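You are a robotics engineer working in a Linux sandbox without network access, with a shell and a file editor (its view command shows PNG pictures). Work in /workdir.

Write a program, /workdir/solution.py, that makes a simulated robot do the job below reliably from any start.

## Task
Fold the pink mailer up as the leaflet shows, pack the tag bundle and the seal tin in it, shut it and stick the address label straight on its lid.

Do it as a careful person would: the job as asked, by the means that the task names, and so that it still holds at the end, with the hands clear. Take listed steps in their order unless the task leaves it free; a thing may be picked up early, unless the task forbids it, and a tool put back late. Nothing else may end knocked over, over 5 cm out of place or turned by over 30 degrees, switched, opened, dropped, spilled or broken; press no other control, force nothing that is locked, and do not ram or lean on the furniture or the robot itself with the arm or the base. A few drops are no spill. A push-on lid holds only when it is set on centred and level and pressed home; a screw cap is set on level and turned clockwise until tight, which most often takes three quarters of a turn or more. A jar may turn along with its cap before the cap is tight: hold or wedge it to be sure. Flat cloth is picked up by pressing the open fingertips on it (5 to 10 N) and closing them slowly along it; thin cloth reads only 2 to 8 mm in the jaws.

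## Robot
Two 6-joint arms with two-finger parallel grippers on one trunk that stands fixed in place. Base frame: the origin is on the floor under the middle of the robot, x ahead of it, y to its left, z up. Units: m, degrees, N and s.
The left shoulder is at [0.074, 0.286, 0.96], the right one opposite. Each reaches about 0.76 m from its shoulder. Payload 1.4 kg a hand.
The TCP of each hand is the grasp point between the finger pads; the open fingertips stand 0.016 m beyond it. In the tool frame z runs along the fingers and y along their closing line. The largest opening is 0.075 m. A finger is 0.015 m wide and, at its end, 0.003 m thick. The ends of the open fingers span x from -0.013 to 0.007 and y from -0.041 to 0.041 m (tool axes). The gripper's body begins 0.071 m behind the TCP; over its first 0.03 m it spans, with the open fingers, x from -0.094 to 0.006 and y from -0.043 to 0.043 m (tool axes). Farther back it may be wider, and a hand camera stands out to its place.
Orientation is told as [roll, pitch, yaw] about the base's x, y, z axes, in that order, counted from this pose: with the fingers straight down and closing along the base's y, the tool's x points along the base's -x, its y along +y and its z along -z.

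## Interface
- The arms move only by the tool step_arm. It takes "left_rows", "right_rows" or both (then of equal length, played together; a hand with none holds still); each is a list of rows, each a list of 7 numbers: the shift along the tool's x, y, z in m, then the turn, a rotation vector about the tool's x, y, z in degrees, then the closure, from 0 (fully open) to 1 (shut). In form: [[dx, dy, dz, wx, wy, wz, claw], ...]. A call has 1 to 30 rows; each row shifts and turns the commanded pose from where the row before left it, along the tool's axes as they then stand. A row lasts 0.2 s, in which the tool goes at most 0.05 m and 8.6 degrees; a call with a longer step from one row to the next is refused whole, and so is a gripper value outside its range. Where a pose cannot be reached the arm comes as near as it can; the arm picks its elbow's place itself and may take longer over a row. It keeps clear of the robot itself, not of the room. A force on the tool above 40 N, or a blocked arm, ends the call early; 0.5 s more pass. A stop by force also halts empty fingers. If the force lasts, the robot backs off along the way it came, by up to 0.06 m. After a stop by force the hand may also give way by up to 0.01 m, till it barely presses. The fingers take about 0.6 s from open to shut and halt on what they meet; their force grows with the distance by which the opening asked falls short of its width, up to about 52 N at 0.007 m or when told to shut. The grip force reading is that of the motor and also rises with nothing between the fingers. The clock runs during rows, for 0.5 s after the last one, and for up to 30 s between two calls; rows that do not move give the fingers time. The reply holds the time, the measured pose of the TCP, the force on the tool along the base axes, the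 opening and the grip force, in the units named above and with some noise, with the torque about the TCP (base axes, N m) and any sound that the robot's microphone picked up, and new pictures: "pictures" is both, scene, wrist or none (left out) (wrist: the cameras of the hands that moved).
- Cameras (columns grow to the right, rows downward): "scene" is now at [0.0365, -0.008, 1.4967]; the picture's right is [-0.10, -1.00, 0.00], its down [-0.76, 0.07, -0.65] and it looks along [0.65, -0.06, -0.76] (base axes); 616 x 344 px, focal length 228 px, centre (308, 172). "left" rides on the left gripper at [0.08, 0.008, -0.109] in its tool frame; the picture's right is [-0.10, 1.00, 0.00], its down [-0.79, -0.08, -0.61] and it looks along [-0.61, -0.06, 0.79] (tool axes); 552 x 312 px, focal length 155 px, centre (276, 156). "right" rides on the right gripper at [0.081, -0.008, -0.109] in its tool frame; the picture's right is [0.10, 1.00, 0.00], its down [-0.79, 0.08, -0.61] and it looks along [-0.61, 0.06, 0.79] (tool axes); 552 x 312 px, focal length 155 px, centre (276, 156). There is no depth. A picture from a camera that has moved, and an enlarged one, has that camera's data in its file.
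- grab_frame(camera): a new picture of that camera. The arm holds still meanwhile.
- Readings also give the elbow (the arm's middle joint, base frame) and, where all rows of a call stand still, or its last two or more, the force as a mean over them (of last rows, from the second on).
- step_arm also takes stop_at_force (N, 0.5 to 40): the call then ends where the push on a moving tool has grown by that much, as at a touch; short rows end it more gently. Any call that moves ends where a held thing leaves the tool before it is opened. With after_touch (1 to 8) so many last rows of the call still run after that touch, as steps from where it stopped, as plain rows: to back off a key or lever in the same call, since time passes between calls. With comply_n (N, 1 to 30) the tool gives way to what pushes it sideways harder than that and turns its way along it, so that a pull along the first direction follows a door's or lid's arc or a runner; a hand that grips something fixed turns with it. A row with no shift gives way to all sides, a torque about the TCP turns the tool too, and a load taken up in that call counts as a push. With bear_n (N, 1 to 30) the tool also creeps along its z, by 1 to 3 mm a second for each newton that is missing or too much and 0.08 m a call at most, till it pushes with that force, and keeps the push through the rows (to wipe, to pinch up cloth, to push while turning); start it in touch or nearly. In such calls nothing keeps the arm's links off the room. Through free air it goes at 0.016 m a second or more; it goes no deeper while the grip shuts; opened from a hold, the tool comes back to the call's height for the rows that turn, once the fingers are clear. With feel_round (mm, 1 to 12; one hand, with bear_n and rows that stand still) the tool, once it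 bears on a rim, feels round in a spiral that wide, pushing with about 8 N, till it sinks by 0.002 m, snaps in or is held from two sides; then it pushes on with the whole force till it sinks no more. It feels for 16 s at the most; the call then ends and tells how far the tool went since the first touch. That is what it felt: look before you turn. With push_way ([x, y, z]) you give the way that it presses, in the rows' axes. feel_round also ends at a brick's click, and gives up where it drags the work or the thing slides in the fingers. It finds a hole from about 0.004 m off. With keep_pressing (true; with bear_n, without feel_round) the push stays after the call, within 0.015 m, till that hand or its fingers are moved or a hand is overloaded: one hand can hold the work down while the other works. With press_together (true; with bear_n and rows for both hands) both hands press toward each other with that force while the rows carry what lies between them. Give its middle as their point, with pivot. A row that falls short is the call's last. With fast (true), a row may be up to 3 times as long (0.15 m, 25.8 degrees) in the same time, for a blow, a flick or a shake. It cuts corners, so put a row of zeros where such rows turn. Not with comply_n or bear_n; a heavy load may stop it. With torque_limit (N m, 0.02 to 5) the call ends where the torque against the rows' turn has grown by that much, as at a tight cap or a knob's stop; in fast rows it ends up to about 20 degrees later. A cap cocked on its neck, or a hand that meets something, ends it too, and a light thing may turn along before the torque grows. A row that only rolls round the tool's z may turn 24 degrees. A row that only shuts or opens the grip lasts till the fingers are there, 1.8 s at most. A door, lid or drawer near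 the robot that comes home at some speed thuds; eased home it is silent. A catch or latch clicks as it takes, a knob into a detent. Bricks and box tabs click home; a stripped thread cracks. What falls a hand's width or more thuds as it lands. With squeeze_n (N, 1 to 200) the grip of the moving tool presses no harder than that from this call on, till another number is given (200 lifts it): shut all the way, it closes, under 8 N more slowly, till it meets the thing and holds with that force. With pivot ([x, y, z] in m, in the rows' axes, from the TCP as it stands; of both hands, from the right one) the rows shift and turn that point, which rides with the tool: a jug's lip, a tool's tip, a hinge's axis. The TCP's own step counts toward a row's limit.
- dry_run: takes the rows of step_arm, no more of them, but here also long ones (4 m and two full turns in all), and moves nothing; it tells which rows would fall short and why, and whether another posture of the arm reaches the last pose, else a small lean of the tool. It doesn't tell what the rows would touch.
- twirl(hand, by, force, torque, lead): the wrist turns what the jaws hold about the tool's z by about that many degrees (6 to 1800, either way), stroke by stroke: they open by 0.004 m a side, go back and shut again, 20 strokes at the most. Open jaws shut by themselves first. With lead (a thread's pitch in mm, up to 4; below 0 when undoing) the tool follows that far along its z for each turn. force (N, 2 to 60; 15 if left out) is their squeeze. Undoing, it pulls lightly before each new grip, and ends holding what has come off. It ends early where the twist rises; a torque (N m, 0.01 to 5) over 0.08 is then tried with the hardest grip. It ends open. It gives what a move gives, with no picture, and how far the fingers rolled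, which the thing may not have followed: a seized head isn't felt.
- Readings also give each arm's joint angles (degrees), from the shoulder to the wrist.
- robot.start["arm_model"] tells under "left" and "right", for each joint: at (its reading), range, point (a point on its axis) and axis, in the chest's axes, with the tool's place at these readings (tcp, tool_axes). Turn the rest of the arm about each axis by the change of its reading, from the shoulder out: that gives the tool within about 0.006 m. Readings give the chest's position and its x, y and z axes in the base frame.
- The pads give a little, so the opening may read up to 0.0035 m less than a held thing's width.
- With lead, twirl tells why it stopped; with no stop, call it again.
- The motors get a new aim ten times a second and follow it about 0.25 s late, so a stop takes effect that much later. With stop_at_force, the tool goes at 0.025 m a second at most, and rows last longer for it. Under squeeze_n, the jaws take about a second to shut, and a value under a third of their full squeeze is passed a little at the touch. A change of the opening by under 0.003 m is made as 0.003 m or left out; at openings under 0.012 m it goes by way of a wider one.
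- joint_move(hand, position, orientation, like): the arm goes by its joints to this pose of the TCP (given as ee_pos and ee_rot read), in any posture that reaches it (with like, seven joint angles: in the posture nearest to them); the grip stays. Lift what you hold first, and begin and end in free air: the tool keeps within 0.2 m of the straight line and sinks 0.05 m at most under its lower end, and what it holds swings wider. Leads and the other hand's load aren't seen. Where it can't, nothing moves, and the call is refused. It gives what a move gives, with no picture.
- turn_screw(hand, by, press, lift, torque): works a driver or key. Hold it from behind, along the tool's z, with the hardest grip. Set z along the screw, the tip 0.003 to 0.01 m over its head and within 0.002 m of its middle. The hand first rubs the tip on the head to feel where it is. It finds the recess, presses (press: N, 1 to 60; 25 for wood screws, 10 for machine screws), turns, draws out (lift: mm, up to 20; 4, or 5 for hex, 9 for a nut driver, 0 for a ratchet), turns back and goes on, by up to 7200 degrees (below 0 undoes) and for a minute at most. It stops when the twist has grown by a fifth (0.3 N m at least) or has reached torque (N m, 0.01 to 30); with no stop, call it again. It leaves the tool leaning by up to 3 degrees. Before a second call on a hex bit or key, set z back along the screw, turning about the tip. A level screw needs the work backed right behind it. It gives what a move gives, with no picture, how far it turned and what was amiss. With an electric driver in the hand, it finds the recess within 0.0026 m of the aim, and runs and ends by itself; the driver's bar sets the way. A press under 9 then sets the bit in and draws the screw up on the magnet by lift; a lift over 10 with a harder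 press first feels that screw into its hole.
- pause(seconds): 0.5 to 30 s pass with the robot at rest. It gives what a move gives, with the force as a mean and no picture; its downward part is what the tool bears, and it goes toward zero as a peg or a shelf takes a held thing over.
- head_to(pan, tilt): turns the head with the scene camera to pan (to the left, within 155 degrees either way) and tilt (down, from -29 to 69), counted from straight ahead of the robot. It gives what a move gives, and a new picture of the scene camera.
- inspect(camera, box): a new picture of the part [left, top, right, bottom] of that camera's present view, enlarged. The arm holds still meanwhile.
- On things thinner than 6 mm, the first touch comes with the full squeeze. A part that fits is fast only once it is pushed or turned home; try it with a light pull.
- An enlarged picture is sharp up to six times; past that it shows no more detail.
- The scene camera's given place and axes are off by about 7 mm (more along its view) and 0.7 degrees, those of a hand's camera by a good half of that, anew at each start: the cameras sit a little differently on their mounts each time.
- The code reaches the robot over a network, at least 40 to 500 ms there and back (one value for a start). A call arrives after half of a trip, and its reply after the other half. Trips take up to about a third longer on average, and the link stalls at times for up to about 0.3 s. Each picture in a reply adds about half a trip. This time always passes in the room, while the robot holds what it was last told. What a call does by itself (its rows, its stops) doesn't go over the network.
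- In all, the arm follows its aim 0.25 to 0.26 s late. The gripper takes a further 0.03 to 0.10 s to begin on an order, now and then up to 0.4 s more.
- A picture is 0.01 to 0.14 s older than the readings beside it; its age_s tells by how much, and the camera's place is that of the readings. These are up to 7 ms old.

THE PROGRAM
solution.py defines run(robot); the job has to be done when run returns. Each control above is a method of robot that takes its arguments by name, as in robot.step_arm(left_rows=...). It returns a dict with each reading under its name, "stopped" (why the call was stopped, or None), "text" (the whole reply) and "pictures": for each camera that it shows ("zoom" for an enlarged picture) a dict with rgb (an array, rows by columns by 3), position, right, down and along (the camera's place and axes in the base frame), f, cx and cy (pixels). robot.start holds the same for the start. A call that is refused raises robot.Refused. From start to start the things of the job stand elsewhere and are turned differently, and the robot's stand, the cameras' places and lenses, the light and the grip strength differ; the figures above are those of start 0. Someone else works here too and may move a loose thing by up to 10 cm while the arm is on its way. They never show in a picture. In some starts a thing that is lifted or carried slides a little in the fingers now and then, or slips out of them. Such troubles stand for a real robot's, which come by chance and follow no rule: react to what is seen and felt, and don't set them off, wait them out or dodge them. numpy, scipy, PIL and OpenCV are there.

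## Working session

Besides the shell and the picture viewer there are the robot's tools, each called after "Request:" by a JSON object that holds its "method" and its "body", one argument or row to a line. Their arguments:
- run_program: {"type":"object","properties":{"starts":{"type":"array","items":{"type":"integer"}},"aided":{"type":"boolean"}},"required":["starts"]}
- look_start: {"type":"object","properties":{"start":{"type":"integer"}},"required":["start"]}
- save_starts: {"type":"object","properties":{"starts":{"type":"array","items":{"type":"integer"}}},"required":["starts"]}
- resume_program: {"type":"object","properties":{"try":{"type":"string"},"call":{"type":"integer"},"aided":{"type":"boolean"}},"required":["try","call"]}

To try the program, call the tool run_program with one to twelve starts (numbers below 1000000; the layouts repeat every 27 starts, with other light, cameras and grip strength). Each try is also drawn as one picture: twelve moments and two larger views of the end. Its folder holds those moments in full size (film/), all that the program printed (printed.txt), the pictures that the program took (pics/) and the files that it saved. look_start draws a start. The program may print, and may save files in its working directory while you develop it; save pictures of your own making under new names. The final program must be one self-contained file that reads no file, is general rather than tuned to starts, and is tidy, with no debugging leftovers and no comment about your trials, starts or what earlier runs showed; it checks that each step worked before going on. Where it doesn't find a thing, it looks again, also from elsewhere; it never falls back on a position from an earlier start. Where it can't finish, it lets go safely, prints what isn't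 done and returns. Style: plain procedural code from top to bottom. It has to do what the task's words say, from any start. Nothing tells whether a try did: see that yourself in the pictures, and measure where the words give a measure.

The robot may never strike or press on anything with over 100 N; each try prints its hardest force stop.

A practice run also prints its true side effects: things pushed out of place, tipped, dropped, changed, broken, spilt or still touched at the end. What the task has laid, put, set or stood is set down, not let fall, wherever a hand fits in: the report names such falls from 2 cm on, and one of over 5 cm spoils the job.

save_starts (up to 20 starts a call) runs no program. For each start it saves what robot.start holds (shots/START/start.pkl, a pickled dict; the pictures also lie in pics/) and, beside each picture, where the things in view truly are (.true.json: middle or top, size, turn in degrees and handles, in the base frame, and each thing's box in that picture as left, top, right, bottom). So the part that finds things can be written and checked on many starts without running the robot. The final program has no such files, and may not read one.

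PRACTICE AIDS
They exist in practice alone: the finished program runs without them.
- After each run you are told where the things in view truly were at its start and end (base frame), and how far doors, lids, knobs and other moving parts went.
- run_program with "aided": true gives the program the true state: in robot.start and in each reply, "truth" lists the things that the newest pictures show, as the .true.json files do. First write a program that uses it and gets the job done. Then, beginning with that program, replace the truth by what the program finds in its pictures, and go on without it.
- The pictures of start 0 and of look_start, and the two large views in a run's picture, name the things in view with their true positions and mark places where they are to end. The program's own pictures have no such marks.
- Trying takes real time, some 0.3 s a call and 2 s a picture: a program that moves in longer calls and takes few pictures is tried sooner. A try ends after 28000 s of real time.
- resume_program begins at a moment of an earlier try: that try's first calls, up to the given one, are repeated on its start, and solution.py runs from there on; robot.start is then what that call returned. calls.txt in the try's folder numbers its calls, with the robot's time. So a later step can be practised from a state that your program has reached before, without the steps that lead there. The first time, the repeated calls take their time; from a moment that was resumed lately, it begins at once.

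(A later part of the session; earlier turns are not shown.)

```bash
cd /workdir; cat src/d_see.py src/e_plan.py
```

```text
#= Fitting the mailer to a picture
def camera(picture):
    axes=Rotation.from_matrix(np.array([picture['right'],picture['down'],picture['along']]).T).as_matrix()
    return dict(p=np.array(picture['position'],float),R=axes,f=picture['f'],centre=np.array([picture['cx'],picture['cy']])-0.5,rgb=picture['rgb'])
def shifted(cam,change,about):
    """The camera moved by change[:3] and turned by change[3:] about a point."""
    R=rotation(change[3:6])
    return dict(cam,R=R@cam['R'],p=about+R@(cam['p']-about)+change[:3])
def project(cam,points):
    local=(points-cam['p'])@cam['R']
    return cam['centre']+cam['f']*local[...,:2]/np.maximum(local[...,2:],1e-3)
def blur(image,sigma): return cv2.GaussianBlur(image,(0,0),sigma)
def tints(rgb):
    """Red and blue against green, less the cast that shows on the wood, and the brightness."""
    r,g,b=cv2.split(blur(rgb.astype('f4'),0.7)); red,blue,light=(r-g)/(r+g+20),(b-g)/(b+g+20),(r+g+b)/3
    wood=(red-blue>0.28)&(red+blue<0)&(light>55); cast=float(np.median((red+blue)[wood]))/2+0.043 if wood.mean()>0.02 else 0
    return red-cast,blue-cast,light
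def lines(image,floor):
    """Edges as doubled-angle vectors, so that both flanks of a thin line add up."""
    dy,dx=np.gradient(image)
    return np.dstack([dx*dx-dy*dy,2*dx*dy])/(dx*dx+dy*dy+floor**2)[...,None]
def prepared(cam):
    """The camera with its picture sorted into pink card, wood, edges and what the robot hides."""
    red,blue,light=tints(cam['rgb']); magenta=np.clip(red+blue,-0.12,0.16)
    pink=ramp(magenta,0.02,0.08)*ramp(red,0.01,0.05)*ramp(light,15,30)
    wood=ramp(red-blue,0.14,0.24)*ramp(-magenta,-0.02,0.02)*ramp(light,35,55)
    near=cv2.dilate(blur(pink,1),np.ones((7,7)))[...,None]; edges=(lines(np.log(light+15),0.045)+lines(pink,0.15))*near
    robot=cv2.morphologyEx((cam.get('robot',0)*(pink+wood<0.4)).astype('u1'),cv2.MORPH_OPEN,np.ones((3,3)))
    return dict(cam,pink=pink,wood=wood,magenta=magenta,edges=blur(edges,0.8),wide_edges=blur(edges,2)*1.5,worth=(pink-0.25-0.75*wood)*(1-robot),hidden=cv2.dilate(robot,np.ones((7,7))))
def silhouette(placed,cam,shrink=1):
    mask=np.zeros(np.array(cam['rgb'].shape[:2])//shrink,'u1')
    for name,(R,p) in placed.items():
        corners=PANELS[name]['outline']@R.T+p
        if ((corners-cam['p'])@cam['R'][:,2]).min()>0.01: cv2.fillPoly(mask,[np.round(((project(cam,corners)+0.5)/shrink-0.5)*16).astype('i4')],1,shift=4)
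    return mask
def border_points(box,cam):
    """The panels' rotations and shifts, and their borders on the faces toward the camera."""
    R,p=map(np.array,zip(*frames(box).values())); facing=R[:,:,2]*np.sign(np.sum(R[:,:,2]*(cam['p']-p),1))[:,None]
    return R,p,np.einsum('nij,nj->ni',R[OWNER],BORDER)+(p+facing*CARD/2)[OWNER]
def visible_borders(box,cam):
    """The border points that show as edges: indices, pixels, outward normals, length in pixels."""
    R,p,points=border_points(box,cam); eye=np.einsum('kji,kj->ki',R,cam['p']-p)[:,None]; rays=(points-cam['p'])@R
    share=-eye[...,2]/(rays[...,2]+1e-9); hidden=((share>0)&(share<0.9985)&(panel_at(eye+share[...,None]*rays)==np.arange(len(R))[:,None])).any(0)
    uv=project(cam,points); outward=np.einsum('nij,nj->ni',R[OWNER],OUTWARD)
    along=project(cam,points+0.001*np.cross(R[OWNER,:,2],outward))-uv; length=np.linalg.norm(along,axis=1)+1e-9
    normal=along[:,::-1]*[1,-1]/length[:,None]; normal*=np.sign(np.sum(normal*(project(cam,points+0.001*outward)-uv),1))[:,None]
    smooth=(BEYOND>=0)&(np.sum(R[OWNER,:,2]*R[BEYOND,:,2],1)>0.9); height,width=cam['pink'].shape
    inside=(uv>4).all(1)&(uv<[width-5,height-5]).all(1)&((points-cam['p'])@cam['R'][:,2]>0.03)
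    i=np.flatnonzero(inside&~hidden&~smooth); i=i[cam['hidden'][tuple(uv[i,::-1].astype(int).T)]==0]
    return i,uv[i],normal[i],length[i]*np.where(BEYOND[i]<0,6,3)
def edge_strength(edges,uv,normal):
    pixel=np.round(uv).astype(int); found=edges[np.clip(pixel[...,1],0,len(edges)-1),np.clip(pixel[...,0],0,edges.shape[1]-1)]
    return found[...,0]*(normal[...,0]**2-normal[...,1]**2)+found[...,1]*2*normal[...,0]*normal[...,1]
def likeness(box,cam):
    """How well a state of the mailer explains the picture's pink area and edges."""
    _,uv,normal,length=visible_borders(box,cam); cell=tuple((uv[:,::-1]/2).astype(int).T)
    # Borders that fall on one another share the edge that they lie on.
    crowd=np.zeros(np.array(cam['pink'].shape)//2,'f4'); np.add.at(crowd,cell,length); length=length/np.maximum(1,blur(crowd,1.6)[cell]*2)
    return length@(np.minimum(edge_strength(cam['wide_edges'],uv,normal),0.7)-0.22)+0.12*cv2.sumElems(silhouette(frames(box),cam)*cam['worth'])[0]
def matches(box,cam,reach,inner):
    """For each visible border point, the nearest edge of the picture across it."""
    i,uv,normal,_=visible_borders(box,cam); mask=silhouette(frames(box),cam).astype('f4'); steps=np.arange(-reach-4,reach+4.1,0.5)
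    outline=(sample(mask,uv+2.5*normal)<0.1)&(sample(mask,uv+5*normal)<0.1)&(sample(mask,uv-2.5*normal)>0.9)
    path=uv[:,None]+steps[:,None]*normal[:,None]; magenta,pink,wood=(sample(cam[k],path) for k in ('magenta','pink','wood'))
    drop=(magenta[:,6:-10]-magenta[:,10:-6])/0.15*pink[:,2:-14]*(1-pink[:,14:-2])*(0.5*inner+wood[:,14:-2])
    strength=np.where(outline[:,None],drop,0.6*inner*edge_strength(cam['edges'],path[:,8:-8],normal[:,None]))
    steps=steps[8:-8]; peak=np.argmax(strength*(1-0.4*(steps/reach)**2),1); weight=np.maximum(strength,0)**2*(np.abs(steps-steps[peak,None])<1.6)
    offset=weight@steps/(weight.sum(1)+1e-9); good=strength.max(1)>0.25
    return dict(i=i[good],uv=(uv+offset[:,None]*normal)[good],normal=normal[good],weight=np.where(outline,1,0.4)[good],tried=int((outline|inner).sum()))
def fit(make,x,spread,reaches,inner=False):
    """Refine the numbers x, from which make() builds a mailer and a camera, on the edges."""
    x=np.array(x,float); spread=np.array(spread,float); first=x.copy(); identity=np.eye(len(x))
    def errors(x,found):
        box,cam=make(x)
        return np.sum((project(cam,border_points(box,cam)[2][found['i']])-found['uv'])*found['normal'],1)
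    for reach in reaches:
        found=matches(*make(x),reach,inner); error=errors(x,found); change=np.zeros(len(x))
        slopes=np.array([(errors(x+0.01*step,found)-error)/0.01 for step in np.diag(spread)]).T
        for scale in np.maximum(reach/np.array([2,4,8]),[1.2,1,0.8]):
            weight=found['weight']/(1+((error+slopes@change)/scale)**2)**2/max(scale,1.5)**2; certainty=slopes.T@(slopes*weight[:,None])+identity
            change=-np.linalg.solve(certainty,slopes.T@(weight*error)+(x-first)/spread)
        x=x+change*spread
    agreeing=int(np.sum(np.abs(error+slopes@change)<1.5))
    return x,dict(agreeing=agreeing,share=agreeing/max(found['tried'],1),doubt=np.sqrt(np.diag(np.linalg.inv(certainty)))*spread)
def slid(box,x,y,yaw): return dict(box,p=box['p']+[x,y,0],R=turn(Z,yaw)@box['R'])
def best_places(box,cam,reach,yaws):
    """For each turn of the mailer, the shift within reach at which its silhouette fits best."""
    worth=cv2.resize(cam['worth'],None,fx=0.25,fy=0.25,interpolation=cv2.INTER_AREA); middle=box['p']+0.03*Z
    per_metre=(project(cam,middle+0.01*np.array([X,Y]))-project(cam,middle))/0.01/4; pad=int(reach*np.abs(per_metre).max())+1
    padded=np.pad(worth,pad); shifts=np.dstack(np.meshgrid(*[np.arange(-pad,pad+1)]*2))@np.linalg.inv(per_metre); far=np.linalg.norm(shifts,axis=2)>reach; found=[]
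    for yaw in yaws:
        mask=silhouette(frames(slid(box,0,0,yaw)),cam,4).astype('f4'); score=cv2.matchTemplate(padded,mask,cv2.TM_CCORR)-1e6*far
        found.append((score.max(),slid(box,*shifts.reshape(-1,2)[score.argmax()],yaw)))
    return [state for _,state in sorted(found,key=lambda f:-f[0])]
def scanned(box,cam,name,angles,merit,onward=None):
    """The best angle for one crease; the onward crease may bend back to make up for it."""
    states=[dict(box,**{name:angle}) for angle in [box[name],*angles]]
    if onward: states+=[dict(box,**{name:box[name]+step,onward:box[onward]-share*step}) for step in (-30,-24,-18,-12,-6,6,12,18) for share in (0.7,1,1.3)]
    return max(states,key=merit)
def refined(box,cam,spreads,reaches):
    def make(x): return dict(tipped(slid(box,*x[:3]),x[3]),**dict(zip(CREASES,x[4:]))),cam
    x,quality=fit(make,[0,0,0,0]+[box[n] for n in CREASES],spreads,reaches,True)
    return make(x)[0],quality
def estimate(guesses,cam,moved,tilt=0.01):
    """The state of the mailer in a picture. The creases that were moved may have any angle."""
    guess=guesses[0]; free=sorted((n for n in CREASES if n not in S['locked'] and (n in moved or guess[n] or not n.endswith(('rim','lining')))),key=lambda n:n not in moved)
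    spreads=[0.02,0.02,5,tilt]+[6 if n in moved else 3 if n in free else 0.01 for n in CREASES]; onward={'back':'lid','lid':'tuck'}; results=[]
    def merit(box): return likeness(box,cam)-sum((0.1 if n in moved else 0.3 if guess[n] else 0.6)*abs(box[n]-guess[n])+max(0,min(0,guess[n])-box[n]-3) for n in free)
    def improved(box,names,step):
        for name in names:
            angles=np.arange(min(0,guess[name])-12,126,step) if name in moved else box[name]+step*np.array([-4,-3,-2,-1,1,2,3,4])
            box=scanned(box,cam,name,angles,merit,onward.get(name) if box[name]>10 else None)
        box=max([box]+best_places(box,cam,0.02,(-6,-3,0,3,6))[:2],key=merit)
        return refined(box,cam,spreads,(8,5,3))
    rough=[improved(box,[n for n in free if n in moved or abs(guess[n])>12],6) for box in guesses+best_places(guess,cam,0.04,range(-18,19,3))[:1]]
    box,quality=max(rough,key=lambda option:merit(option[0]))
    for step in (6,3): box,quality=improved(box,free,step)
    return dict(box,**{n:0 for n in free if abs(box[n])<7}),quality
#= Keeping clear
# The hand in tool axes from the fingertip: a wedge of fingers, a block, and balls behind it.
FINGER=np.array([(x,3+0.3*d,-d) for d in (0,15,35,60,85) for x in (6,0.5-0.49*d,-5-0.98*d)])/1000
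BODY=np.array([(x,y,-d) for x in (6,-27,-60,-94) for y in (-43,0,43) for d in (87,117)])/1000
BALLS=np.array([(-44,0,-130),(-44,0,-160),(85,0,-133),(50,0,-150),(15,0,-155),(-44,0,-182)])/1000
RADII=np.array([33,36,25,16,18]+[40]*8)/1000
WEDGE=np.array([(1,0,0,6),(-1,0,0.98,5),(0,1,0.3,3),(0,-1,0.3,3),(0,0,1,0),(0,0,-1,87)])/[1,1,1,1000]
CORNERS=np.array([(x,y,0) for x in (-5,6) for y in (-3,3)])/1000
NOTHING=np.zeros((0,4))
def carried(points,tip,R): return tip[...,None,:]+points@np.swapaxes(R,-1,-2)
def arm_balls(hand,tip,R):
    q=np.radians(joints(hand,tip,R)); upper,_,pitch=np.moveaxis(np.cumsum(q[...,1:4],-1),-1,0)[...,None]
    out=np.stack([np.cos(q[...,0]),np.sin(q[...,0]),0*q[...,0]],-1); near=carried(BALLS,tip,R); centre=near[...,-1,:]
    elbow=shoulder(hand)+out*(0.02+0.264*np.sin(upper))+Z*0.264*np.cos(upper); wrist=centre-0.074*(out*np.cos(pitch)-Z*np.sin(pitch))
    motor=centre+0.045*(out*np.sin(pitch)+Z*np.cos(pitch))
    return thick(np.concatenate([near,motor[...,None,:],np.linspace(wrist,elbow,6,axis=-2)],-2),RADII)
def shape(hand,tip,R,claw):
    finger=FINGER+[0,0.0375*(1-claw),0]
    return np.concatenate([thick(carried(np.r_[finger,finger*[1,-1,1],BODY],tip,R)),arm_balls(hand,tip,R)],-2)
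def gap(hand,tip,R,claw,things,fingers=True):
    """The distance from the hand and forearm, in one or many poses, to the nearest thing."""
    x,y,z=np.moveaxis((things[:,:3]-tip[...,None,:])@R*1000,-1,0); y=np.abs(y); beside=y-37.5*(1-claw)
    near=np.max([x-6,-94-x,y-43,z+87,-117-z],0)
    if fingers: near=np.minimum(near,np.max([x-6,(0.98*z-5-x)/1.4,-beside,(beside-3+0.3*z)/1.04,z,-z-87],0))
    balls=arm_balls(hand,tip,R); apart=cdist(balls[...,:3].reshape(-1,3),things[:,:3]).reshape(*balls.shape[:-1],-1)
    return (np.minimum(near/1000,(apart-RADII[:,None]).min(-2))-things[:,3]).min(-1,initial=1)
def headroom(hand,tip,R,claw):
    """The distance to the robot's own mounting plate, and of all but the fingertips to the desk."""
    balls=shape(hand,tip,R,claw); x,_,z,radius=np.moveaxis(balls,-1,0); at_tip=np.linalg.norm(balls[...,:3]-tip[...,None,:],axis=-1)<0.065
    ahead,above=x-0.164,np.abs(z-0.825)-0.05; plate=np.hypot(np.maximum(ahead,0),np.maximum(above,0))+np.minimum(np.maximum(ahead,above),0)-radius
    return np.minimum((z-radius+at_tip).min(-1)-DESK+0.012*(tip[...,2]<DESK),plate.min(-1))
def thinned(things): return things[np.unique(np.round(things/0.012),axis=0,return_index=True)[1]]
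def sweep(hand,stances):
    """The room that an arm takes up in these stances; the robot keeps widest of the wrist."""
    balls=np.concatenate([shape(hand,*s[:3]) for s in stances]); balls[:,3]+=np.where(balls[:,3]==RADII[-1],0.024,0.01)
    return balls
def around(hand):
    """The other hand and the things on the desk."""
    other=OTHER[hand]
    return np.r_[sweep(other,[(*S[other]['goal'],S[other]['claw'])]),S['room']]
def shortfall(value,wish): return np.maximum(0,1-value/wish)**2*10
def trouble(hand,tip,R,claw,things,wish=0.02):
    """What a stance costs: nothing if it is well within reach and clear of all."""
    return shortfall(reachable(hand,tip,R),12)+3*shortfall(headroom(hand,tip,R,claw),0.02)+shortfall(gap(hand,tip,R,claw,things),wish)
def worst(hand,stances,things,wish=0.02):
    tips,axes,claws=map(np.array,zip(*[s[:3] for s in stances]))
    return max(trouble(hand,tips[claws==c],axes[claws==c],c,things,wish).max() for c in set(claws))
def cheapest(options): return min(options,key=lambda option:option[0],default=(np.inf,None))
def affordable(option,what,limit=25):
    log(what,'cost %.1f'%option[0])
    if option[0]>limit: raise RuntimeError('found no room to '+what)
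    return option[1]
def leanings(tilts,rolls):
    """Tool axes that lean from straight down by these angles, to all sides and rolled all round."""
    sides=[(tilt,side) for tilt in tilts for side in np.linspace(0,360,max(1,round(tilt*0.45)),endpoint=False)]
    return np.array([rotation(tilt*turn(Z,side)[:,0])@turn(Z,roll)@DOWN for tilt,side in sides for roll in np.arange(rolls)*360/rolls])
STANCES=leanings((0,13,26,39,52,65,75),18)
def route(hand,tip,R,claw,margin):
    """Stances that lead by the joints to this one, keeping the margin except where an end lies closer."""
    things=np.r_[card(S['box']),around(hand)]; first,last=joints(hand,*S[hand]['goal']),joints(hand,tip,R); chance=np.random.default_rng(0)
    def room(q):
        pose=tip_pose(hand,q)
        return min(gap(hand,*pose,claw,things),headroom(hand,*pose,claw),pose[0][2]-DESK)
    def apart(a,b): return np.abs((b-a)*[1,1,1,0.5,0.4,0.25]).max()
    ends=[(q,room(q)) for q in (first,last)]
    def clear(q,k): return room(q)>min(margin,*(near+0.002*(1-k/400)*apart(q,end) for end,near in ends))-0.004-k*2e-5
    def free(way,k):
        steps=np.concatenate([np.linspace(a,b,int(apart(a,b)/2.5)+3)[1:-1] for a,b in zip(way,way[1:])])
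        return all(clear(q,k) for q in chance.permutation(steps))
    if free([first,last],0): return [(tip,R,claw)]
    for k in range(450):
        scatter=0.6+k/250; shares=([0.5],[0.05,0.95],[0.2],[0.8],[0.2,0.8])[k%5]
        stops=[np.clip(first+share*(last-first)+scatter*chance.normal([0,-8,-8,10,0,0],[12,10,12,15,12,10]),LOW+3,HIGH-3) for share in shares]
        if all(clear(q,k) and reachable(hand,*tip_pose(hand,q))>2 for q in stops) and free([first,*stops,last],k):
            log_if(k>100,'route',k)
            return [(*tip_pose(hand,q),claw) for q in stops]+[(tip,R,claw)]
    raise RuntimeError('found no free way for the %s hand'%hand)
def go(hand,way,**options): move({hand:way},**options)
def travel(hand,stance,margin=0.025): go(hand,route(hand,*stance[:3],margin),by_joints=True)
def drawn_back(stance,distance): return stance[0]-distance*stance[1][:,2],*stance[1:3]
def lifted_by(stance,height,claw=None): return stance[0]+height*Z,stance[1],claw or stance[2]
def back_off(hand,distance=0.045):
    stance=(*S[hand]['goal'],None); go(hand,[stance,drawn_back(stance,distance)])
def parked(hand): return np.array([0.27,0.48*SIDE[hand],1.0]),turn(Z,25*SIDE[hand])@turn(Y,-10)@DOWN,1
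def park(*hands):
    for hand in hands or HANDS:
        if np.linalg.norm(S[hand]['goal'][0]-parked(hand)[0])>0.001: travel(hand,parked(hand))
```

```bash
cd /workdir; cat src/h_acts.py
```

```text
#= Looking, and trying until it is done
def look(*moved,others=(),tilt=0.01):
    """Fit the mailer to a new picture. The creases named may have any angle."""
    guess=S['box']; others=[*others,*S.pop('maybe',())]; cam=snapshot(*middle_of(guess,S['head'])); box,quality=estimate([guess,*others],cam,moved,tilt)
    log_if(quality['share']<0.65,'poor look %.2f'%quality['share'],true_text(box))
    if quality['share']<0.65 and all(map(is_parked,HANDS)):
        near=box if quality['share']>0.5 else find_mailer(guess,snapshot()); cam=snapshot(*middle_of(near,S['head']))
        others+=[level(box)]+([] if S['locked'] else [tipped(level(guess),angle,back=angle) for angle in (15,30,45,60)])
        box,quality=max([(box,quality),estimate([near,*others],cam,moved,3)],key=lambda option:likeness(option[0],cam))
    S['box']=box if tilt>1 or tilt_of(box)>8 else level(box); S['seen']=quality['share']>0.5
    log_look(cam,[guess,*others],moved,tilt,quality)
def check_mailer():
    """Look past the arms, whether the mailer still lies where it did."""
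    before=S['box']; look()
    if S['seen'] and not lies_near(before,0.015,7): raise RuntimeError('the mailer has moved')
    S['box']=before
def is_parked(hand): return np.linalg.norm(S[hand]['goal'][0]-parked(hand)[0])<0.001
def put_back(hand):
    """Set what the hand carries down where it was taken."""
    stance=S[hand]['load']; S[hand]['load']=None; tip,R=S[hand]['goal']
    go(hand,(np.maximum(tip,(stance[0]+0.08)*Z-[1,1,0]),R,1)); travel(hand,lifted_by(stance,0.08,1),0.05); go(hand,lifted_by(stance,0.001,1),step=0.01,hold=1); go(hand,stance,hold=3)
def let_go():
    """Take both hands off whatever they touch, and park them."""
    for hand in sorted(HANDS,key=lambda hand:S[hand]['grip'] is not None):
        if is_parked(hand): continue
        for _ in range(3):
            try:
                go(hand,(None,None,None))
                if S[hand]['load']: put_back(hand)
                if S[hand]['grip'] or opening(hand)>0.003: go(hand,(None,None,closure(opening(hand)+0.018)),hold=3,squeeze_n=200)
                S[hand]['grip']=None; tip,R=S[hand]['goal']; ways=[tip+0.05*unit(lift*Z-R[:,2]) for lift in (0,0.7,2)]
                go(hand,(cheapest([(trouble(hand,end,R,1,around(hand)),end) for end in ways])[1],R,None),squeeze_n=200); park(hand); break
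            except RuntimeError as snag: print('While letting go, %s.'%snag)
def insist(what,done,action,*arguments,moved=(),tries=4):
    """Act, step back and look, until it is done."""
    for _ in range(tries):
        if done(): return
        log('==',what)
        try: action(*arguments); park()
        except RuntimeError as snag: print('While trying to %s, %s.'%(what,snag)); log('SNAG',snag); let_go()
        look(*moved)
    if not done(): raise RuntimeError('could not '+what)
def bent(name,least): return lambda:S['seen'] and S['box'][name]>least
#= Holding the mailer
def fingertips(claw):
    half=CORNERS/[1,2,1]; apart=Y*(0.0015+0.0375*(1-claw))
    return np.r_[half+apart,half-apart]
def best_stance(hand,tips,axes,claw,things,extra=0):
    fine=reachable(hand,tips,axes)>2; tips,axes,extra=tips[fine],axes[fine],np.broadcast_to(extra,fine.shape)[fine]
    if not fine.any(): return np.inf,None
    cost=trouble(hand,tips,axes,claw,thinned(things),0.022)+shortfall(reachable(hand,tips-0.04*axes[:,:,2],axes),6)+extra+1+axes[:,2,2]; k=cost.argmin()
    return cost[k],(tips[k],axes[k],claw)
def plan_press(hand,points,things,tilts=(0,18,32,45)):
    """The shut fingertips set on one of these points."""
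    axes=leanings(tilts,8); lowest=(CORNERS@axes[:,2].T).min(0)[:,None]*Z
    return cheapest([best_stance(hand,point-lowest,axes,1,things,rank/5) for rank,point in enumerate(points)])
def plan_hold(hand,spots,things):
    """The fingertips set on the flat card; wide apart if there is room, so that it cannot turn."""
    box=S['box']; axes=np.array([turn(Z,a)@turn(Y,lean)@DOWN for a in range(0,360,15) for lean in range(-45,46,15)])
    lowest=(fingertips(0.1)@axes[:,2].T).min(0)[:,None]*Z; span=np.abs(axes[:,:,1]@box['R'])*35; points=[spot(box,'base',x,y,0.75) for x,y in spots]
    cost,shut=plan_press(hand,points,things)
    return cheapest([(cost+15,shut)]+[best_stance(hand,points[k]-lowest,axes,0.1,things,k/5+99*((abs(y)+span[:,1]>44)|(abs(x)+span[:,0]>195))) for k,(x,y) in enumerate(spots)])
def hover(hand,stance,height=0.008):
    above=(stance[0]+height*Z,*stance[1:3]); travel(hand,drawn_back(above,0.035)); go(hand,above); settle(hand,2)
def hold(hand,stance,force=15,height=0.008):
    hover(hand,stance,height); go(hand,[(*stance,-Z*force*k/3) for k in range(4)],step=0.008)
    log_lag(hand,'hold')
def plan_prop(hand,xs,angle,things):
    """Open jaws with one fingertip on the base and the other against the back wall."""
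    box=dict(S['box'],back=angle); normal=frames(box)['back'][0][:,2]; line=STANCES[:,:,1]@box['R']; line*=np.sign(line[:,2:]); options=[]
    fine=(line[:,2]>0.34)&(line[:,2]<0.6)&(line[:,1]>0.6); axes,line=STANCES[fine],line[fine]@box['R'].T; backward=box['R'][:,1]
    for rank,x in enumerate(xs):
        tips=spot(box,'base',x,0,0.75)-(fingertips(0)@axes[:,2].T).min(0)[:,None]*Z
        tips+=((spot(box,'back',0,56,0.75)-tips)@normal-(normal@axes@fingertips(0).T).min(1))[:,None]*backward/(backward@normal)
        beyond=np.abs((tips+0.039*line-box['p'])@box['R'][:,0])>0.072
        room=np.minimum(gap(hand,tips,axes,0,card(box,branch('lid'))),gap(hand,tips-line*0.0375*0.45,axes,0.45,card(S['box'],branch('back')))+0.004)
        options.append(best_stance(hand,tips,axes,0,things,rank/5+99*beyond+shortfall(room,0.012)))
    return cheapest(options)
def narrowed(stance,claw):
    """A stance of open jaws, closed so that the lower finger stays where it is."""
    tip,R=stance[:2]
    return tip-R[:,1]*np.sign(R[2,1])*0.0375*claw,R,claw
def gripping(box,grip,claw=1):
    """The stance of a grip, which is a panel's name and the jaws' place and axes on that panel."""
    R,p=frames(box)[grip[0]]
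    return p+R@grip[1],R@grip[2],claw
def grip_at(box,name,stance):
    R,p=frames(box)[name]
    return name,(stance[0]-p)@R,R.T@stance[1]
def wall_grip(x,lean,roll): return 'front',np.array([x/1000,-0.088,0]),turn(X,90)@turn(Y,lean)@turn(Z,roll)@DOWN
def entry_of(box,grip,**angles):
    """Open jaws before and astride a panel, set as if its crease had this angle."""
    stance=gripping(box,grip)[0],gripping(dict(box,**angles),grip)[1],0.45
    return [drawn_back(stance,0.05),stance]
def wall_entry(grip): return entry_of(S['box'],grip,front=max(S['box']['front'],70))
def plan_grip(hand,xs,states,things,leans=(15,25,35,45)):
    """A grip on the front wall that can follow the mailer through these states."""
    near=np.r_[raised(card(S['box'],all_but('front'))),S['room']]; things=thinned(things); options=[]
    for rank,x in enumerate(xs):
        for lean,roll in [(lean,roll) for lean in leans for roll in (0,180)]:
            grip=wall_grip(x,-SIDE[hand]*lean,roll); cost=3*worst(hand,wall_entry(grip),near,0.018)+worst(hand,[gripping(state,grip) for state in states],things,0.022)
            options.append((cost+rank/5+abs(lean)/60,grip))
    return cheapest(options)
def plan_side_grip(hand,states,things):
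    """A grip on this hand's locked side wall that can follow the mailer through these states."""
    near=np.r_[raised(card(S['box'],all_but(*side_parts(hand)))),S['room']]; things=thinned(things); options=[]
    for y,lean,roll in [(y,lean,roll) for y in (0,-15) for lean in (10,20,30,40) for roll in (90,-90)]:
        grip='base',np.array([-83.4*SIDE[hand],y,32])/1000,turn(X,lean)@turn(Z,roll)@DOWN
        options.append((3*worst(hand,wall_entry(grip),near,0.018)+worst(hand,[gripping(state,grip) for state in states],things,0.022)+lean/60-y/30,grip))
    return cheapest(options)
def check_grip(hand):
    if opening(hand)<0.0004: raise RuntimeError('the %s jaws are empty'%hand)
def take(hand,grip,entry):
    travel(hand,entry[0]); go(hand,entry[1]); settle(hand)
    S[hand]['grip']=grip; go(hand,(None,None,1),hold=2); log('grip',hand,grip[0],grip[1],'opening',opening(hand))
    check_grip(hand)
def grip_wall(hand,grip): take(hand,grip,wall_entry(grip))
def carry(hand,states,force=0,hold=1):
    """Take the gripped mailer through these states, bearing down with force."""
    go(hand,[(*gripping(state,S[hand]['grip']),-force*Z) for state in states],step=0.012,swing=4,hold=hold); S['box']=dict(states[-1]); check_grip(hand)
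def release(hand):
    go(hand,(None,None,1)); go(hand,(None,None,0.3),hold=2); S[hand]['grip']=None; back_off(hand,0.055)
#= Bending a crease with a fingertip
def springs_back_to(angle): return max(0,0.6*(angle-12))
def crease_moment(name,rest,angle):
    """About the moment in N m that bends a crease from rest to this angle."""
    return np.ptp(PANELS[name]['outline']@PANELS[name]['axis'])*np.clip((angle-rest)/(12+rest/1.5),0,1)
def standoff(point,axes,normal,balls):
    """How far from a panel the fingertip is when it touches, and how much sooner the wedge does."""
    faces=WEDGE[:,:3]@np.swapaxes(axes,-1,-2); rate=(faces@normal+1e-9)[...,None]; crossing=(WEDGE[:,3:]-faces@(balls[:,:3]-point).T)/rate
    leave=np.where(rate>0,crossing,np.inf).min(-2); hit=leave>np.where(rate<0,crossing,-np.inf).max(-2); own=(normal@axes@CORNERS.T).max(-1)
    return own+CARD/2,np.maximum(0,np.where(hit,leave,0).max(-1)-own)
def off_panel(tip,normal): return np.maximum(tip-0.012*normal,[-1,-1,DESK+0.008])
def smoothest(hand,stations):
    """One stance from each station, so that the sum of costs and joint travel is least."""
    angles=[joints(hand,tips,axes)*[1,1,1,1,1,0.7] for tips,axes,*_ in stations]; total=stations[0][2]; links_back=[]
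    for before,after,station in zip(angles,angles[1:],stations[1:]):
        step=total+cdist(after,before,'sqeuclidean')/30**2; links_back.append(step.argmin(1)); total=step.min(1)+station[2]
    picks=[total.argmin()]
    for link in links_back[::-1]: picks.insert(0,link[picks[0]])
    return total.min(),picks
def plan_push(hand,crease,spots,states,moments,leave_at,side=1,things=NOTHING):
    """A fingertip's way that pushes one of the spots, which may wander in y, through these states."""
    still=[n for n in NAMES if np.allclose(card(states[0],[n]),card(states[-1],[n]))]; moving=[card(state,all_but(*still)) for state in states]
    things=thinned(np.r_[raised(card(states[0],still)),S['room'],things]); options=[]
    for rank,(name,x,ys) in enumerate(spots):
        stations=[]
        for k,(state,own) in enumerate(zip(states,moving)):
            y=ys(state) if callable(ys) else ys; lever=np.linalg.norm(np.cross([x/1000,y/1000,0]-PANELS[crease]['hinge'],PANELS[crease]['axis']))
            point,normal=spot(state,name,x,y),side*frames(state)[name][0][:,2]; axes=STANCES[reachable(hand,point,STANCES)>1]
            if not len(axes): break
            near,sooner=standoff(point,axes,normal,own); tips=point-normal*(near+sooner)[:,None]
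            cost=trouble(hand,tips,axes,1,things)+shortfall(gap(hand,tips,axes,1,own,False),0.02)+(sooner/0.007)**2+shortfall(tips[:,2]-DESK,0.006)+1-axes[:,:,2]@unit([0.3,-0.4*SIDE[hand],-1])
            if k in (0,leave_at): cost+=trouble(hand,off_panel(tips,normal)-0.045*axes[:,:,2],axes,1,np.r_[things,own],0.012)
            stations.append((tips,axes,cost,normal,lever))
        else:
            cost,picks=smoothest(hand,stations); options.append((cost/len(states)+rank/8,[(s[0][i],s[1][i],*s[3:]) for s,i in zip(stations,picks)]))
    cost,line=cheapest(options)
    if line is None: raise RuntimeError('the %s hand cannot reach the %s'%(hand,spots[0][0]))
    way=[(tip,R,1,normal*moment/lever) for (tip,R,normal,lever),moment in zip(line,moments)]
    def away(tip,R,normal,_): return [drawn_back((off_panel(tip,normal),R,1),far) for far in (0,0.045)]
    easing=[(*way[k][:3],way[k][3]*max(0,k-leave_at-1)/(len(way)-leave_at)/2) for k in range(len(way)-2,leave_at-1,-1)]
    return cost,dict(enter=away(*line[0])[::-1],way=way,leave=easing+away(*line[leave_at]),swept=raised(np.concatenate(moving)))
def bending(box,name,angle):
    """The mailer while one crease is pushed to an angle; the lid gives way when it passes the push on."""
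    give=np.interp(angle,[60,100,150],[15,4,-8]) if 'wing' in name else 6*(name=='back')
    return dict(box,lid=box['lid']+give*ramp(angle-box[name],0,20),**{name:angle}) if give else dict(box,**{name:angle})
def plan_fold(hand,box,name,spots,top,things=NOTHING):
    angles=np.linspace(box[name],top,max(3,int((top-box[name])/18)+2)); leave_at=max(0,np.sum(angles<springs_back_to(top)-5)-1)
    return plan_push(hand,name,spots,[bending(box,name,a) for a in angles],[crease_moment(name,box[name],a) for a in angles],leave_at,1,things)
def taken_by(hand,plan): return np.r_[sweep(hand,plan['way']+plan['leave']),plan['swept'],S['room']]
def enter(hand,plan):
    travel(hand,plan['enter'][0]); go(hand,plan['enter'][1]); settle(hand)
def lean_in(hand,most=4):
    """Push harder, by at most so many newtons, while the fingertip stays behind its aim."""
    push=S[hand]['push']; give=np.radians(np.sum((unit(push)@jacobian(hand,S[hand]['q']))**2/STIFFNESS)); more=0
    for _ in range(3):
        behind=lag(hand)@unit(push)
        if behind<0.002 or more>=most: break
        more=min(most,more+behind/give); go(hand,(None,None,None,push+more*unit(push)),hold=1)
def bend(hand,plan,most=4):
    go(hand,plan['way'],step=0.012,hold=1); lean_in(hand,most); wait(5); log_lag(hand,'bend'); log_peek(); go(hand,plan['leave'],step=0.015)
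def follow(hand,way,most):
    """Go through the stances two at a time, pushing toward where the fingertip should be."""
    more=np.zeros(3)
    for k in range(0,len(way),2):
        go(hand,[(*stance[:3],stance[3]+more) for stance in way[k:k+2]],step=0.01); J=jacobian(hand,S[hand]['q'])
        more=more+0.7*np.linalg.solve(np.radians(J/STIFFNESS@J.T)+0.002*np.eye(3),lag(hand)); more*=min(1,most/np.linalg.norm(more))
```

```bash
cd /workdir; cat src/j_pack.py src/k_shut.py src/m_run.py
```

```text
#= Packing
# Each of the goods: its width and length, the height of what is seen of it, and its x in the mailer.
GOODS={'tag bundle':(0.042,0.076,0.009,-35),'seal tin':(0.05,0.05,0.017,26)}
def is_inside(point): return (np.abs((point-S['box']['p'])@S['box']['R'])[:2]<[0.075,0.05]).all()
def ground(point):
    """The height of the board, the mailer's base or the desk at a place."""
    return BOARD_TOP if on_board(point) else DESK+CARD*is_inside(point)
def sight(name,cam,centre,half):
    """Find one of the goods in a picture, from which the label is blacked out."""
    rgb=np.array(cam['rgb']); corners=placed(S['label'],block((-33,33),(-45,45),[0])); looks='packed '+name if is_inside(centre) and 'tag' in name else name
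    if ((corners-cam['p'])@cam['R'][:,2]).min()>0.03: cv2.fillConvexPoly(rgb,cv2.convexHull(project(cam,corners).astype('i4')),0)
    for reach in (half,0.02):
        thing=locate(looks,dict(cam,rgb=rgb),np.r_[centre[:2],ground(centre)+GOODS[name][2]],reach); centre=thing['p']
    log_sight(name,cam,thing)
    return dict(thing,p=np.r_[centre[:2],ground(centre)])
def note_label(cam,half):
    label=locate('label',cam,S['label']['p'],half); log_sight('address label',cam,label)
    if label['score']>1: place_feeder(label)
    return label['score']>1
def overlook(wanted):
    """Look down on the board from the right hand, until the wanted thing has been seen."""
    note_label(snapshot(S['label']['p'],0.16),0.11); board=placed(S['label'],np.array([0,-0.06,-0.05]))
    for stance in viewpoints('right',board,3,14):
        travel('right',stance,0.04); cam=seen_by('right'); seen={'label':note_label(cam,0.03)}
        for name in GOODS:
            if name in S['packed']: continue
            thing=sight(name,cam,board,0.2); seen[name]=thing['score']>0.6
            if seen[name]: S['goods'][name]=thing
        if seen['label'] and seen[wanted]: return True
def seek(name):
    if overlook(name): return
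    park(); thing=S['goods'][name]=sight(name,snapshot(),np.array([0.48,-0.1,DESK]),0.3)
    if thing['score']<0.6: raise RuntimeError('cannot find the '+name)
def goods_balls(name,thing):
    outline=np.pad(LOOKS[name][1][0][2],((0,0),(0,1)))
    return thinned(thick(placed(thing,np.linspace(outline,np.roll(outline,1,0),7).reshape(-1,3))+0.012*Z,0.003))
def besides(name): return np.concatenate([goods_balls(*good) for good in S['goods'].items() if good[0]!=name]+[raised(card(S['box'])),S['room']])
def graspings(hand,name,thing,claw,shift):
    """Stances that take a thing by its width, this far along its length, and what they cost."""
    oblong=LOOKS[name][0]>1; yaws=[a+b for a in (0,180) for b in range(-16,17,8)] if oblong else range(0,360,15)
    choices=np.array([(yaw,slope,lean) for yaw in yaws for slope in (-10,-5,0,5,10) for lean in np.arange(-52.5,53,7.5)])
    axes=thing['R']@Rotation.from_euler('ZXY',choices,degrees=True).as_matrix()@DOWN; along=thing['R'][:,0]*np.sign(np.cos(np.radians(choices[:,:1])))
    tips=thing['p']+shift*along+0.003*axes[:,:,2]*[1,1,0]+(0.0015-(fingertips(claw)@axes[:,2].T).min(0))[:,None]*Z
    cost=(choices[:,1]/6)**2+(choices[:,2]/60)**2+oblong*(wrapped(choices[:,0],180)/15)**2+shortfall(-axes[:,2]@unit([-0.5,0,0.87]),0.7)
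    fine=reachable(hand,tips,axes)>1; tips,axes,cost=tips[fine],axes[fine],cost[fine]; things=thinned(besides(name)); things=things[np.linalg.norm(things[:,:3]-thing['p'],axis=1)<0.35]
    if fine.any(): cost+=np.max([trouble(hand,tips+up*Z,axes,claw,things,0.013) for up in (0,0.03,0.08)],0)
    return tips,axes,cost
def berth(name):
    """Where the thing is to lie in the mailer: at its usual x, or else where there is room."""
    width,_,_,usual=GOODS[name]; taken=np.concatenate([NOTHING]+[goods_balls(other,S['goods'][other]) for other in S['packed']])
    places=[spot(S['box'],'base',x,-2,0.75) for x in [side*(usual+more) for more in range(0,23,3) for side in (1,-1)]]
    return max(places,key=lambda place:min(cdist([place[:2]],taken[:,:2]).min(initial=1),width/2+0.009))
def plan_packing(name,places):
    """For the thing at each of these places: the hand and stances that pack it, nearly level."""
    width,length,*_=GOODS[name]; box=S['box']; options=[[] for _ in places]; claw=closure(width+0.016); goal=dict(p=berth(name),R=box['R']@turn(Z,90))
    for hand,shift in [(hand,shift) for hand in HANDS for shift in ((-0.016,0,0.016) if length>width else (0,))]:
        ends=graspings(hand,name,goal,closure(width+0.007),shift)
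        for thing,found in zip(places,options):
            picks=graspings(hand,name,thing,claw,shift); slant=cdist(picks[1][:,2],ends[1][:,2]); cost=2*picks[2][:,None]+ends[2]+(slant*length/0.01)**2+abs(shift)*60
            if not cost.size: continue
            i,j=np.unravel_index(cost.argmin(),cost.shape); placing=ends[0][j]+slant[i,j]*(length/2+abs(shift))*Z,ends[1][j]
            found.append((cost[i,j],(hand,(picks[0][i],picks[1][i],claw),grip_at(box,'base',placing))))
    return [cheapest(found) for found in options]
def plan_slide(name):
    """The hand and stances that drag the thing by its top to where it is easier to take."""
    thing=S['goods'][name]; things=thinned(besides(name)); low=things[things[:,2]<BOARD_TOP+0.03]; places=[]; options=[]; label=S['label']; x,y,_=(thing['p']-label['p'])@label['R']
    for across,along in [(side*across,along) for side in (-1,1) for across,along in ((0.06,0),(0.06,-0.03),(0.135,0),(0.135,0.05),(0.135,0.1))]:
        end=placed(label,np.array([across,y+along,0])); end[2]=ground(end); corner=placed(label,np.array([across,min(y,y+along),0]))*[1,1,0]+thing['p']*Z
        path=np.r_[np.linspace(thing['p'],corner,4),np.linspace(corner,end,3)[1:]]; swept=np.concatenate([goods_balls(name,dict(thing,p=p)) for p in path[1:]])
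        if cdist(swept[:,:3],low[:,:3]).min()>0.018 and inside_edge(end)>0.07: places.append(dict(thing,p=end,path=path))
    axes=STANCES[STANCES[:,2,2]<-0.55]; lowest=(CORNERS@axes[:,2].T).min(0)[:,None]*Z
    for place,(later,_) in zip(places,plan_packing(name,places)):
        for hand in HANDS:
            tips=place['path'][:,None]+0.017*Z-lowest; fine=(reachable(hand,tips,axes)>1).all(0)
            if not fine.any(): continue
            cost=np.max([trouble(hand,row[fine],axes[fine],1,things,0.016) for row in (*tips,tips[0]+0.04*Z)],0)+1+axes[fine,2,2]; k=cost.argmin()
            options.append((2*cost[k]+later+30*np.linalg.norm(place['p']-thing['p']),(hand,[(tip,axes[fine][k],1) for tip in tips[:,fine][:,k]])))
    return cheapest(options)
def hover_over(hand,name,stance):
    """Bring the hand over a thing; how far that lies from where it was taken to be, if near."""
    park(OTHER[hand]); travel(hand,lifted_by(stance,0.055)); settle(hand,2); cam=seen_by(hand)
    before=S['goods'][name]; thing=sight(name,cam,before['p'],0.12); off=thing['p']-before['p']
    if thing['score']<0.5: raise RuntimeError('lost sight of the '+name)
    S['goods'][name]=thing
    if np.linalg.norm(off)<0.015 and abs(wrapped(heading(thing['R'])-heading(before['R']),180))<10: return off
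def slide(name,hand,way):
    park(OTHER[hand]); hold(hand,way[0],4,0.012); follow(hand,[(*stance,-4*Z) for stance in way[1:]+way[-1:]*3],4); log_lag(hand,'slide'); log_peek()
    go(hand,[lifted_by(way[-1],height) for height in (0.005,0.06)])
def check_load(hand,name):
    log('load',name,opening(hand))
    if opening(hand)<0.004: S[hand]['load']=None
    if not -0.012<opening(hand)-GOODS[name][0]<0.008: raise RuntimeError('the %s is not in the jaws'%name)
def pack(name):
    for other in list(S['packed']): is_packed(other)
    seek(name)
    for _ in range(5):
        plan=plan_packing(name,[S['goods'][name]])[0]; other=plan_slide(name) if plan[0]>13 else (np.inf,None); log('direct %.1f slide %.1f'%(plan[0],other[0]))
        if other[0]+3<plan[0]: slide(name,*affordable(other,'slide the '+name,60)); seek(name); continue
        hand,(tip,R,claw),placing=affordable(plan,'pack the '+name,40); off=hover_over(hand,name,(tip,R,claw))
        if off is not None: break
    else: raise RuntimeError('the %s could not be lined up'%name)
    picking=(tip+R[:,1]*(off@R[:,1])*[1,1,0],R,claw); ajar=closure(GOODS[name][0]+0.007)
    go(hand,lifted_by(picking,0.025)); settle(hand); go(hand,picking,step=0.008,hold=1); log_lag(hand,'pick')
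    S[hand]['load']=picking; go(hand,(None,None,1),hold=8,squeeze_n=25); check_load(hand,name); log_peek()
    go(hand,lifted_by(picking,0.08,1),step=0.015); check_load(hand,name); check_mailer()
    placing=gripping(S['box'],placing); travel(hand,lifted_by(placing,0.09),0.05); go(hand,lifted_by(placing,0.07)); settle(hand,2); check_load(hand,name)
    go(hand,[placing,(*placing,-2*Z)],step=0.01,hold=1); log_lag(hand,'place'); log_peek()
    if lag(hand)[2]<-0.019: raise RuntimeError('the %s met something'%name)
    go(hand,(None,None,ajar),hold=3); S[hand]['load']=None
    go(hand,lifted_by(placing,0.08,ajar),step=0.015,squeeze_n=200)
def is_packed(name):
    box=S['box']; thing=sight(name,snapshot(box['p'],0.12),box['p'],0.06)
    if thing['score']>0.55 and is_inside(thing['p']): S['goods'][name]=thing; S['packed'].add(name)
    return name in S['packed']
def pack_up():
    for name in GOODS: step(name[:3],insist,'pack the '+name,lambda:is_packed(name),at_home,pack,name)
#= Shutting the lid
def fold_wing(hand):
    box=S['box']; s=-SIDE[hand]; name=hand+' wing'; other=OTHER[hand]; spots=[(name,s*114,158),(name,s*111,152)]; top=143+8*(box[name]>60)
    things=np.r_[taken_by(hand,plan_fold(hand,box,name,spots,top)[1]),raised(card(box,branch('lid')))]
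    grip=affordable(cheapest([plan_grip(other,[-s*20,-s*35],[box],things,(0,15,25,35)),plan_side_grip(other,[box],things)]),'hold the mailer',45)
    plan=affordable(plan_fold(hand,box,name,spots,top,sweep(other,[gripping(box,grip)])),'fold the '+name)
    grip_wall(other,grip); carry(other,[box],14); enter(hand,plan); bend(hand,plan); S['box'][name]=92; park(hand); release(other)
def across(box,lean):
    """Tool axes that close across the lid's creases, leaning toward the front by this angle."""
    return box['R']@turn(X,lean)@turn(Z,180)@DOWN
def on_edge(box,lid,tuck,depth,lean,side):
    """The flank of a finger against the tuck flap's free edge, depth mm from the fingertip."""
    R=across(box,lean)
    return spot(dict(box,lid=lid,tuck=tuck),'tuck',0,277.3)+R@[2,side*(3+0.3*depth),depth]/1000,R,1
def on_tuck(box,lid,tuck,lean,force):
    """The fingertips pushing on the tuck flap's outer face."""
    state=dict(box,lid=lid,tuck=tuck); R=across(box,lean); normal=frames(state)['tuck'][0][:,2]
    return spot(state,'tuck',0,258)-normal*((normal@R@CORNERS.T).max()+CARD/2),R,1,force*normal
def lowering(box):
    """The left hand's way that takes the lid down from where it stands."""
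    way=[on_edge(box,lid,box['tuck'],depth,45,-1) for lid,depth in ((-24,12),(-12,12),(0,15),(10,25),(20,32),(40,40),(55,35)) if lid>box['lid']-10]
    return way+[on_tuck(box,65,box['tuck'],35,0),on_tuck(box,78,0,30,1),on_tuck(box,92,0,30,1)]
def crease_lid():
    """Push the lid down, hold it there, and bend the tuck flap over the front wall."""
    box=S['box']; way=lowering(box); hover('left',way[0],0.02); go('left',way,step=0.008,hold=2); log_lag('left','lid'); log_peek()
    if lag('left')[2]<-0.02: go('left',[stance[:3] for stance in way[::-1]]); raise RuntimeError('the lid met something')
    box.update(lid=92,tuck=0); hold('right',(spot(box,'base',0,15,60),across(box,-25),1),12)
    go('left',[on_tuck(box,92,tuck,30,4) for tuck in (5,25,45,65,88)],step=0.008,hold=2); lean_in('left'); wait(5); log_peek()
    go('left',[on_tuck(box,92,tuck,30,0) for tuck in (65,45,25)]); back_off('left',0.09); back_off('right',0.08); box.update(lid=55,tuck=31)
def stop_behind():
    """Set the right hand down behind the back wall, so that the mailer cannot slide or tip."""
    box=S['box']; R=across(box,-17); near,far=(spot(box,'base',0,y,1) for y in (55,70))
    hover('right',(far,R,1)); go('right',[(far,R,1),(near,R,1)]+[(near,R,1,-force*Z) for force in (3,6,10)],step=0.005)
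def curling(box):
    stations=((60,50,-20),(58,75,-10),(52,105,10),(45,135,28)); first=on_edge(box,box['lid'],box['tuck'],15,np.interp(box['tuck'],[31,75],[-25,-10]),1)
    return [first]+[(*on_edge(box,lid,tuck,15,lean,1),box['R']@[0,3,-0.6]) for lid,tuck,lean in stations if tuck>box['tuck']+10]
def curl_tuck():
    """Push the tuck flap's edge toward the lid's hinge, until its crease is well set."""
    box=S['box']; way=curling(box); tip,R,_=way[0]; ahead=box['R'][:,1]
    travel('left',(tip-0.018*ahead+0.01*Z,R,1)); go('left',(tip-0.006*ahead,R,1)); settle('left'); stop_behind()
    go('left',way[1:],step=0.008,hold=2); log_lag('left','curl'); log_peek(); wait(5)
    go('left',[on_edge(box,55,tuck,15,15,1) for tuck in (100,65,50)]); back_off('left'); back_off('right',0.08); box.update(lid=55,tuck=70)
def tuck_point(lid,tuck,along): return 56*direction(0)+[0,58.5]+109.6*direction(lid+90)+along*direction(lid+tuck+90)+direction(lid+tuck)
def astride(box,lid,lower,push,before=32):
    """Open jaws with one fingertip on the lid, so far before its end, and the other at this (y, z) in mm."""
    upper=[56,58.5]+(109.6-before)*direction(lid+90)+direction(lid); span=upper-lower
    return spot(box,'base',0,*(upper+lower)/2),across(box,np.degrees(np.arctan2(span[1],span[0]))),closure(np.linalg.norm(span)/1000),box['R']@[0,*push]
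def tucking(box):
    """The jaws close on the lid's end to keep the tuck flap bent, take it down and press it home."""
    stations=((box['lid']-3,box['tuck'],36,18,(0,0)),(48,95,40,24,(1.5,0)),(47,121,40,35,(2.5,0)),(54,121,40,36,(2.5,-0.5)),(62,118,37,36,(2,-1)),(70,107,28,32,(1.5,-1)))
    way=[astride(box,lid,tuck_point(lid,tuck,along),push,before) for lid,tuck,along,before,push in stations]
    return way+[astride(box,lid,np.array([-70,z]),(0,-force)) for lid,z,force in ((74,63,1),(82,48,2),(90,38,4),(90,38,10))]
def tuck_in():
    box=S['box']; way=tucking(box); travel('left',drawn_back(way[0],0.04)); go('left',way[0]); settle('left'); stop_behind()
    for stance in way[1:]: go('left',stance,step=0.006,hold=1); log_lag('left','tuck'); log_peek()
    back_off('left',0.07); back_off('right',0.08); S['maybe']=[dict(box)]; box.update(lid=90,tuck=89)
def shut_lid():
    if S['box']['tuck']<58: curl_tuck(); park(); look('lid','tuck')
    tuck_in()
def shut_up():
    for hand in HANDS: step('w'+hand,insist,'fold the %s wing'%hand,bent(hand+' wing',84),at_home,fold_wing,hand,moved=[hand+' wing','lid'])
    step('turn',bring_to,station(0.39,0.13,176),0.02,8)
    step('lid',insist,'crease the lid',bent('tuck',18),crease_lid,moved=['lid','tuck'])
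    step('curl',insist,'tuck the lid in',bent('lid',83),shut_lid,moved=['lid','tuck'])
#= The job
def run(robot):
    stages=[('fold the mailer up',fold_up),('pack it',pack_up),('shut it',shut_up),('stick the label on',label_up)]; begin(robot)
    while stages:
        try: stages[0][1](); stages.pop(0)
        except Exception as snag:
            print('Giving up: %s. Not done: %s.'%(snag,', '.join(what for what,_ in stages))); let_go(); return
    print('The mailer is folded, packed, shut and labelled.')
```

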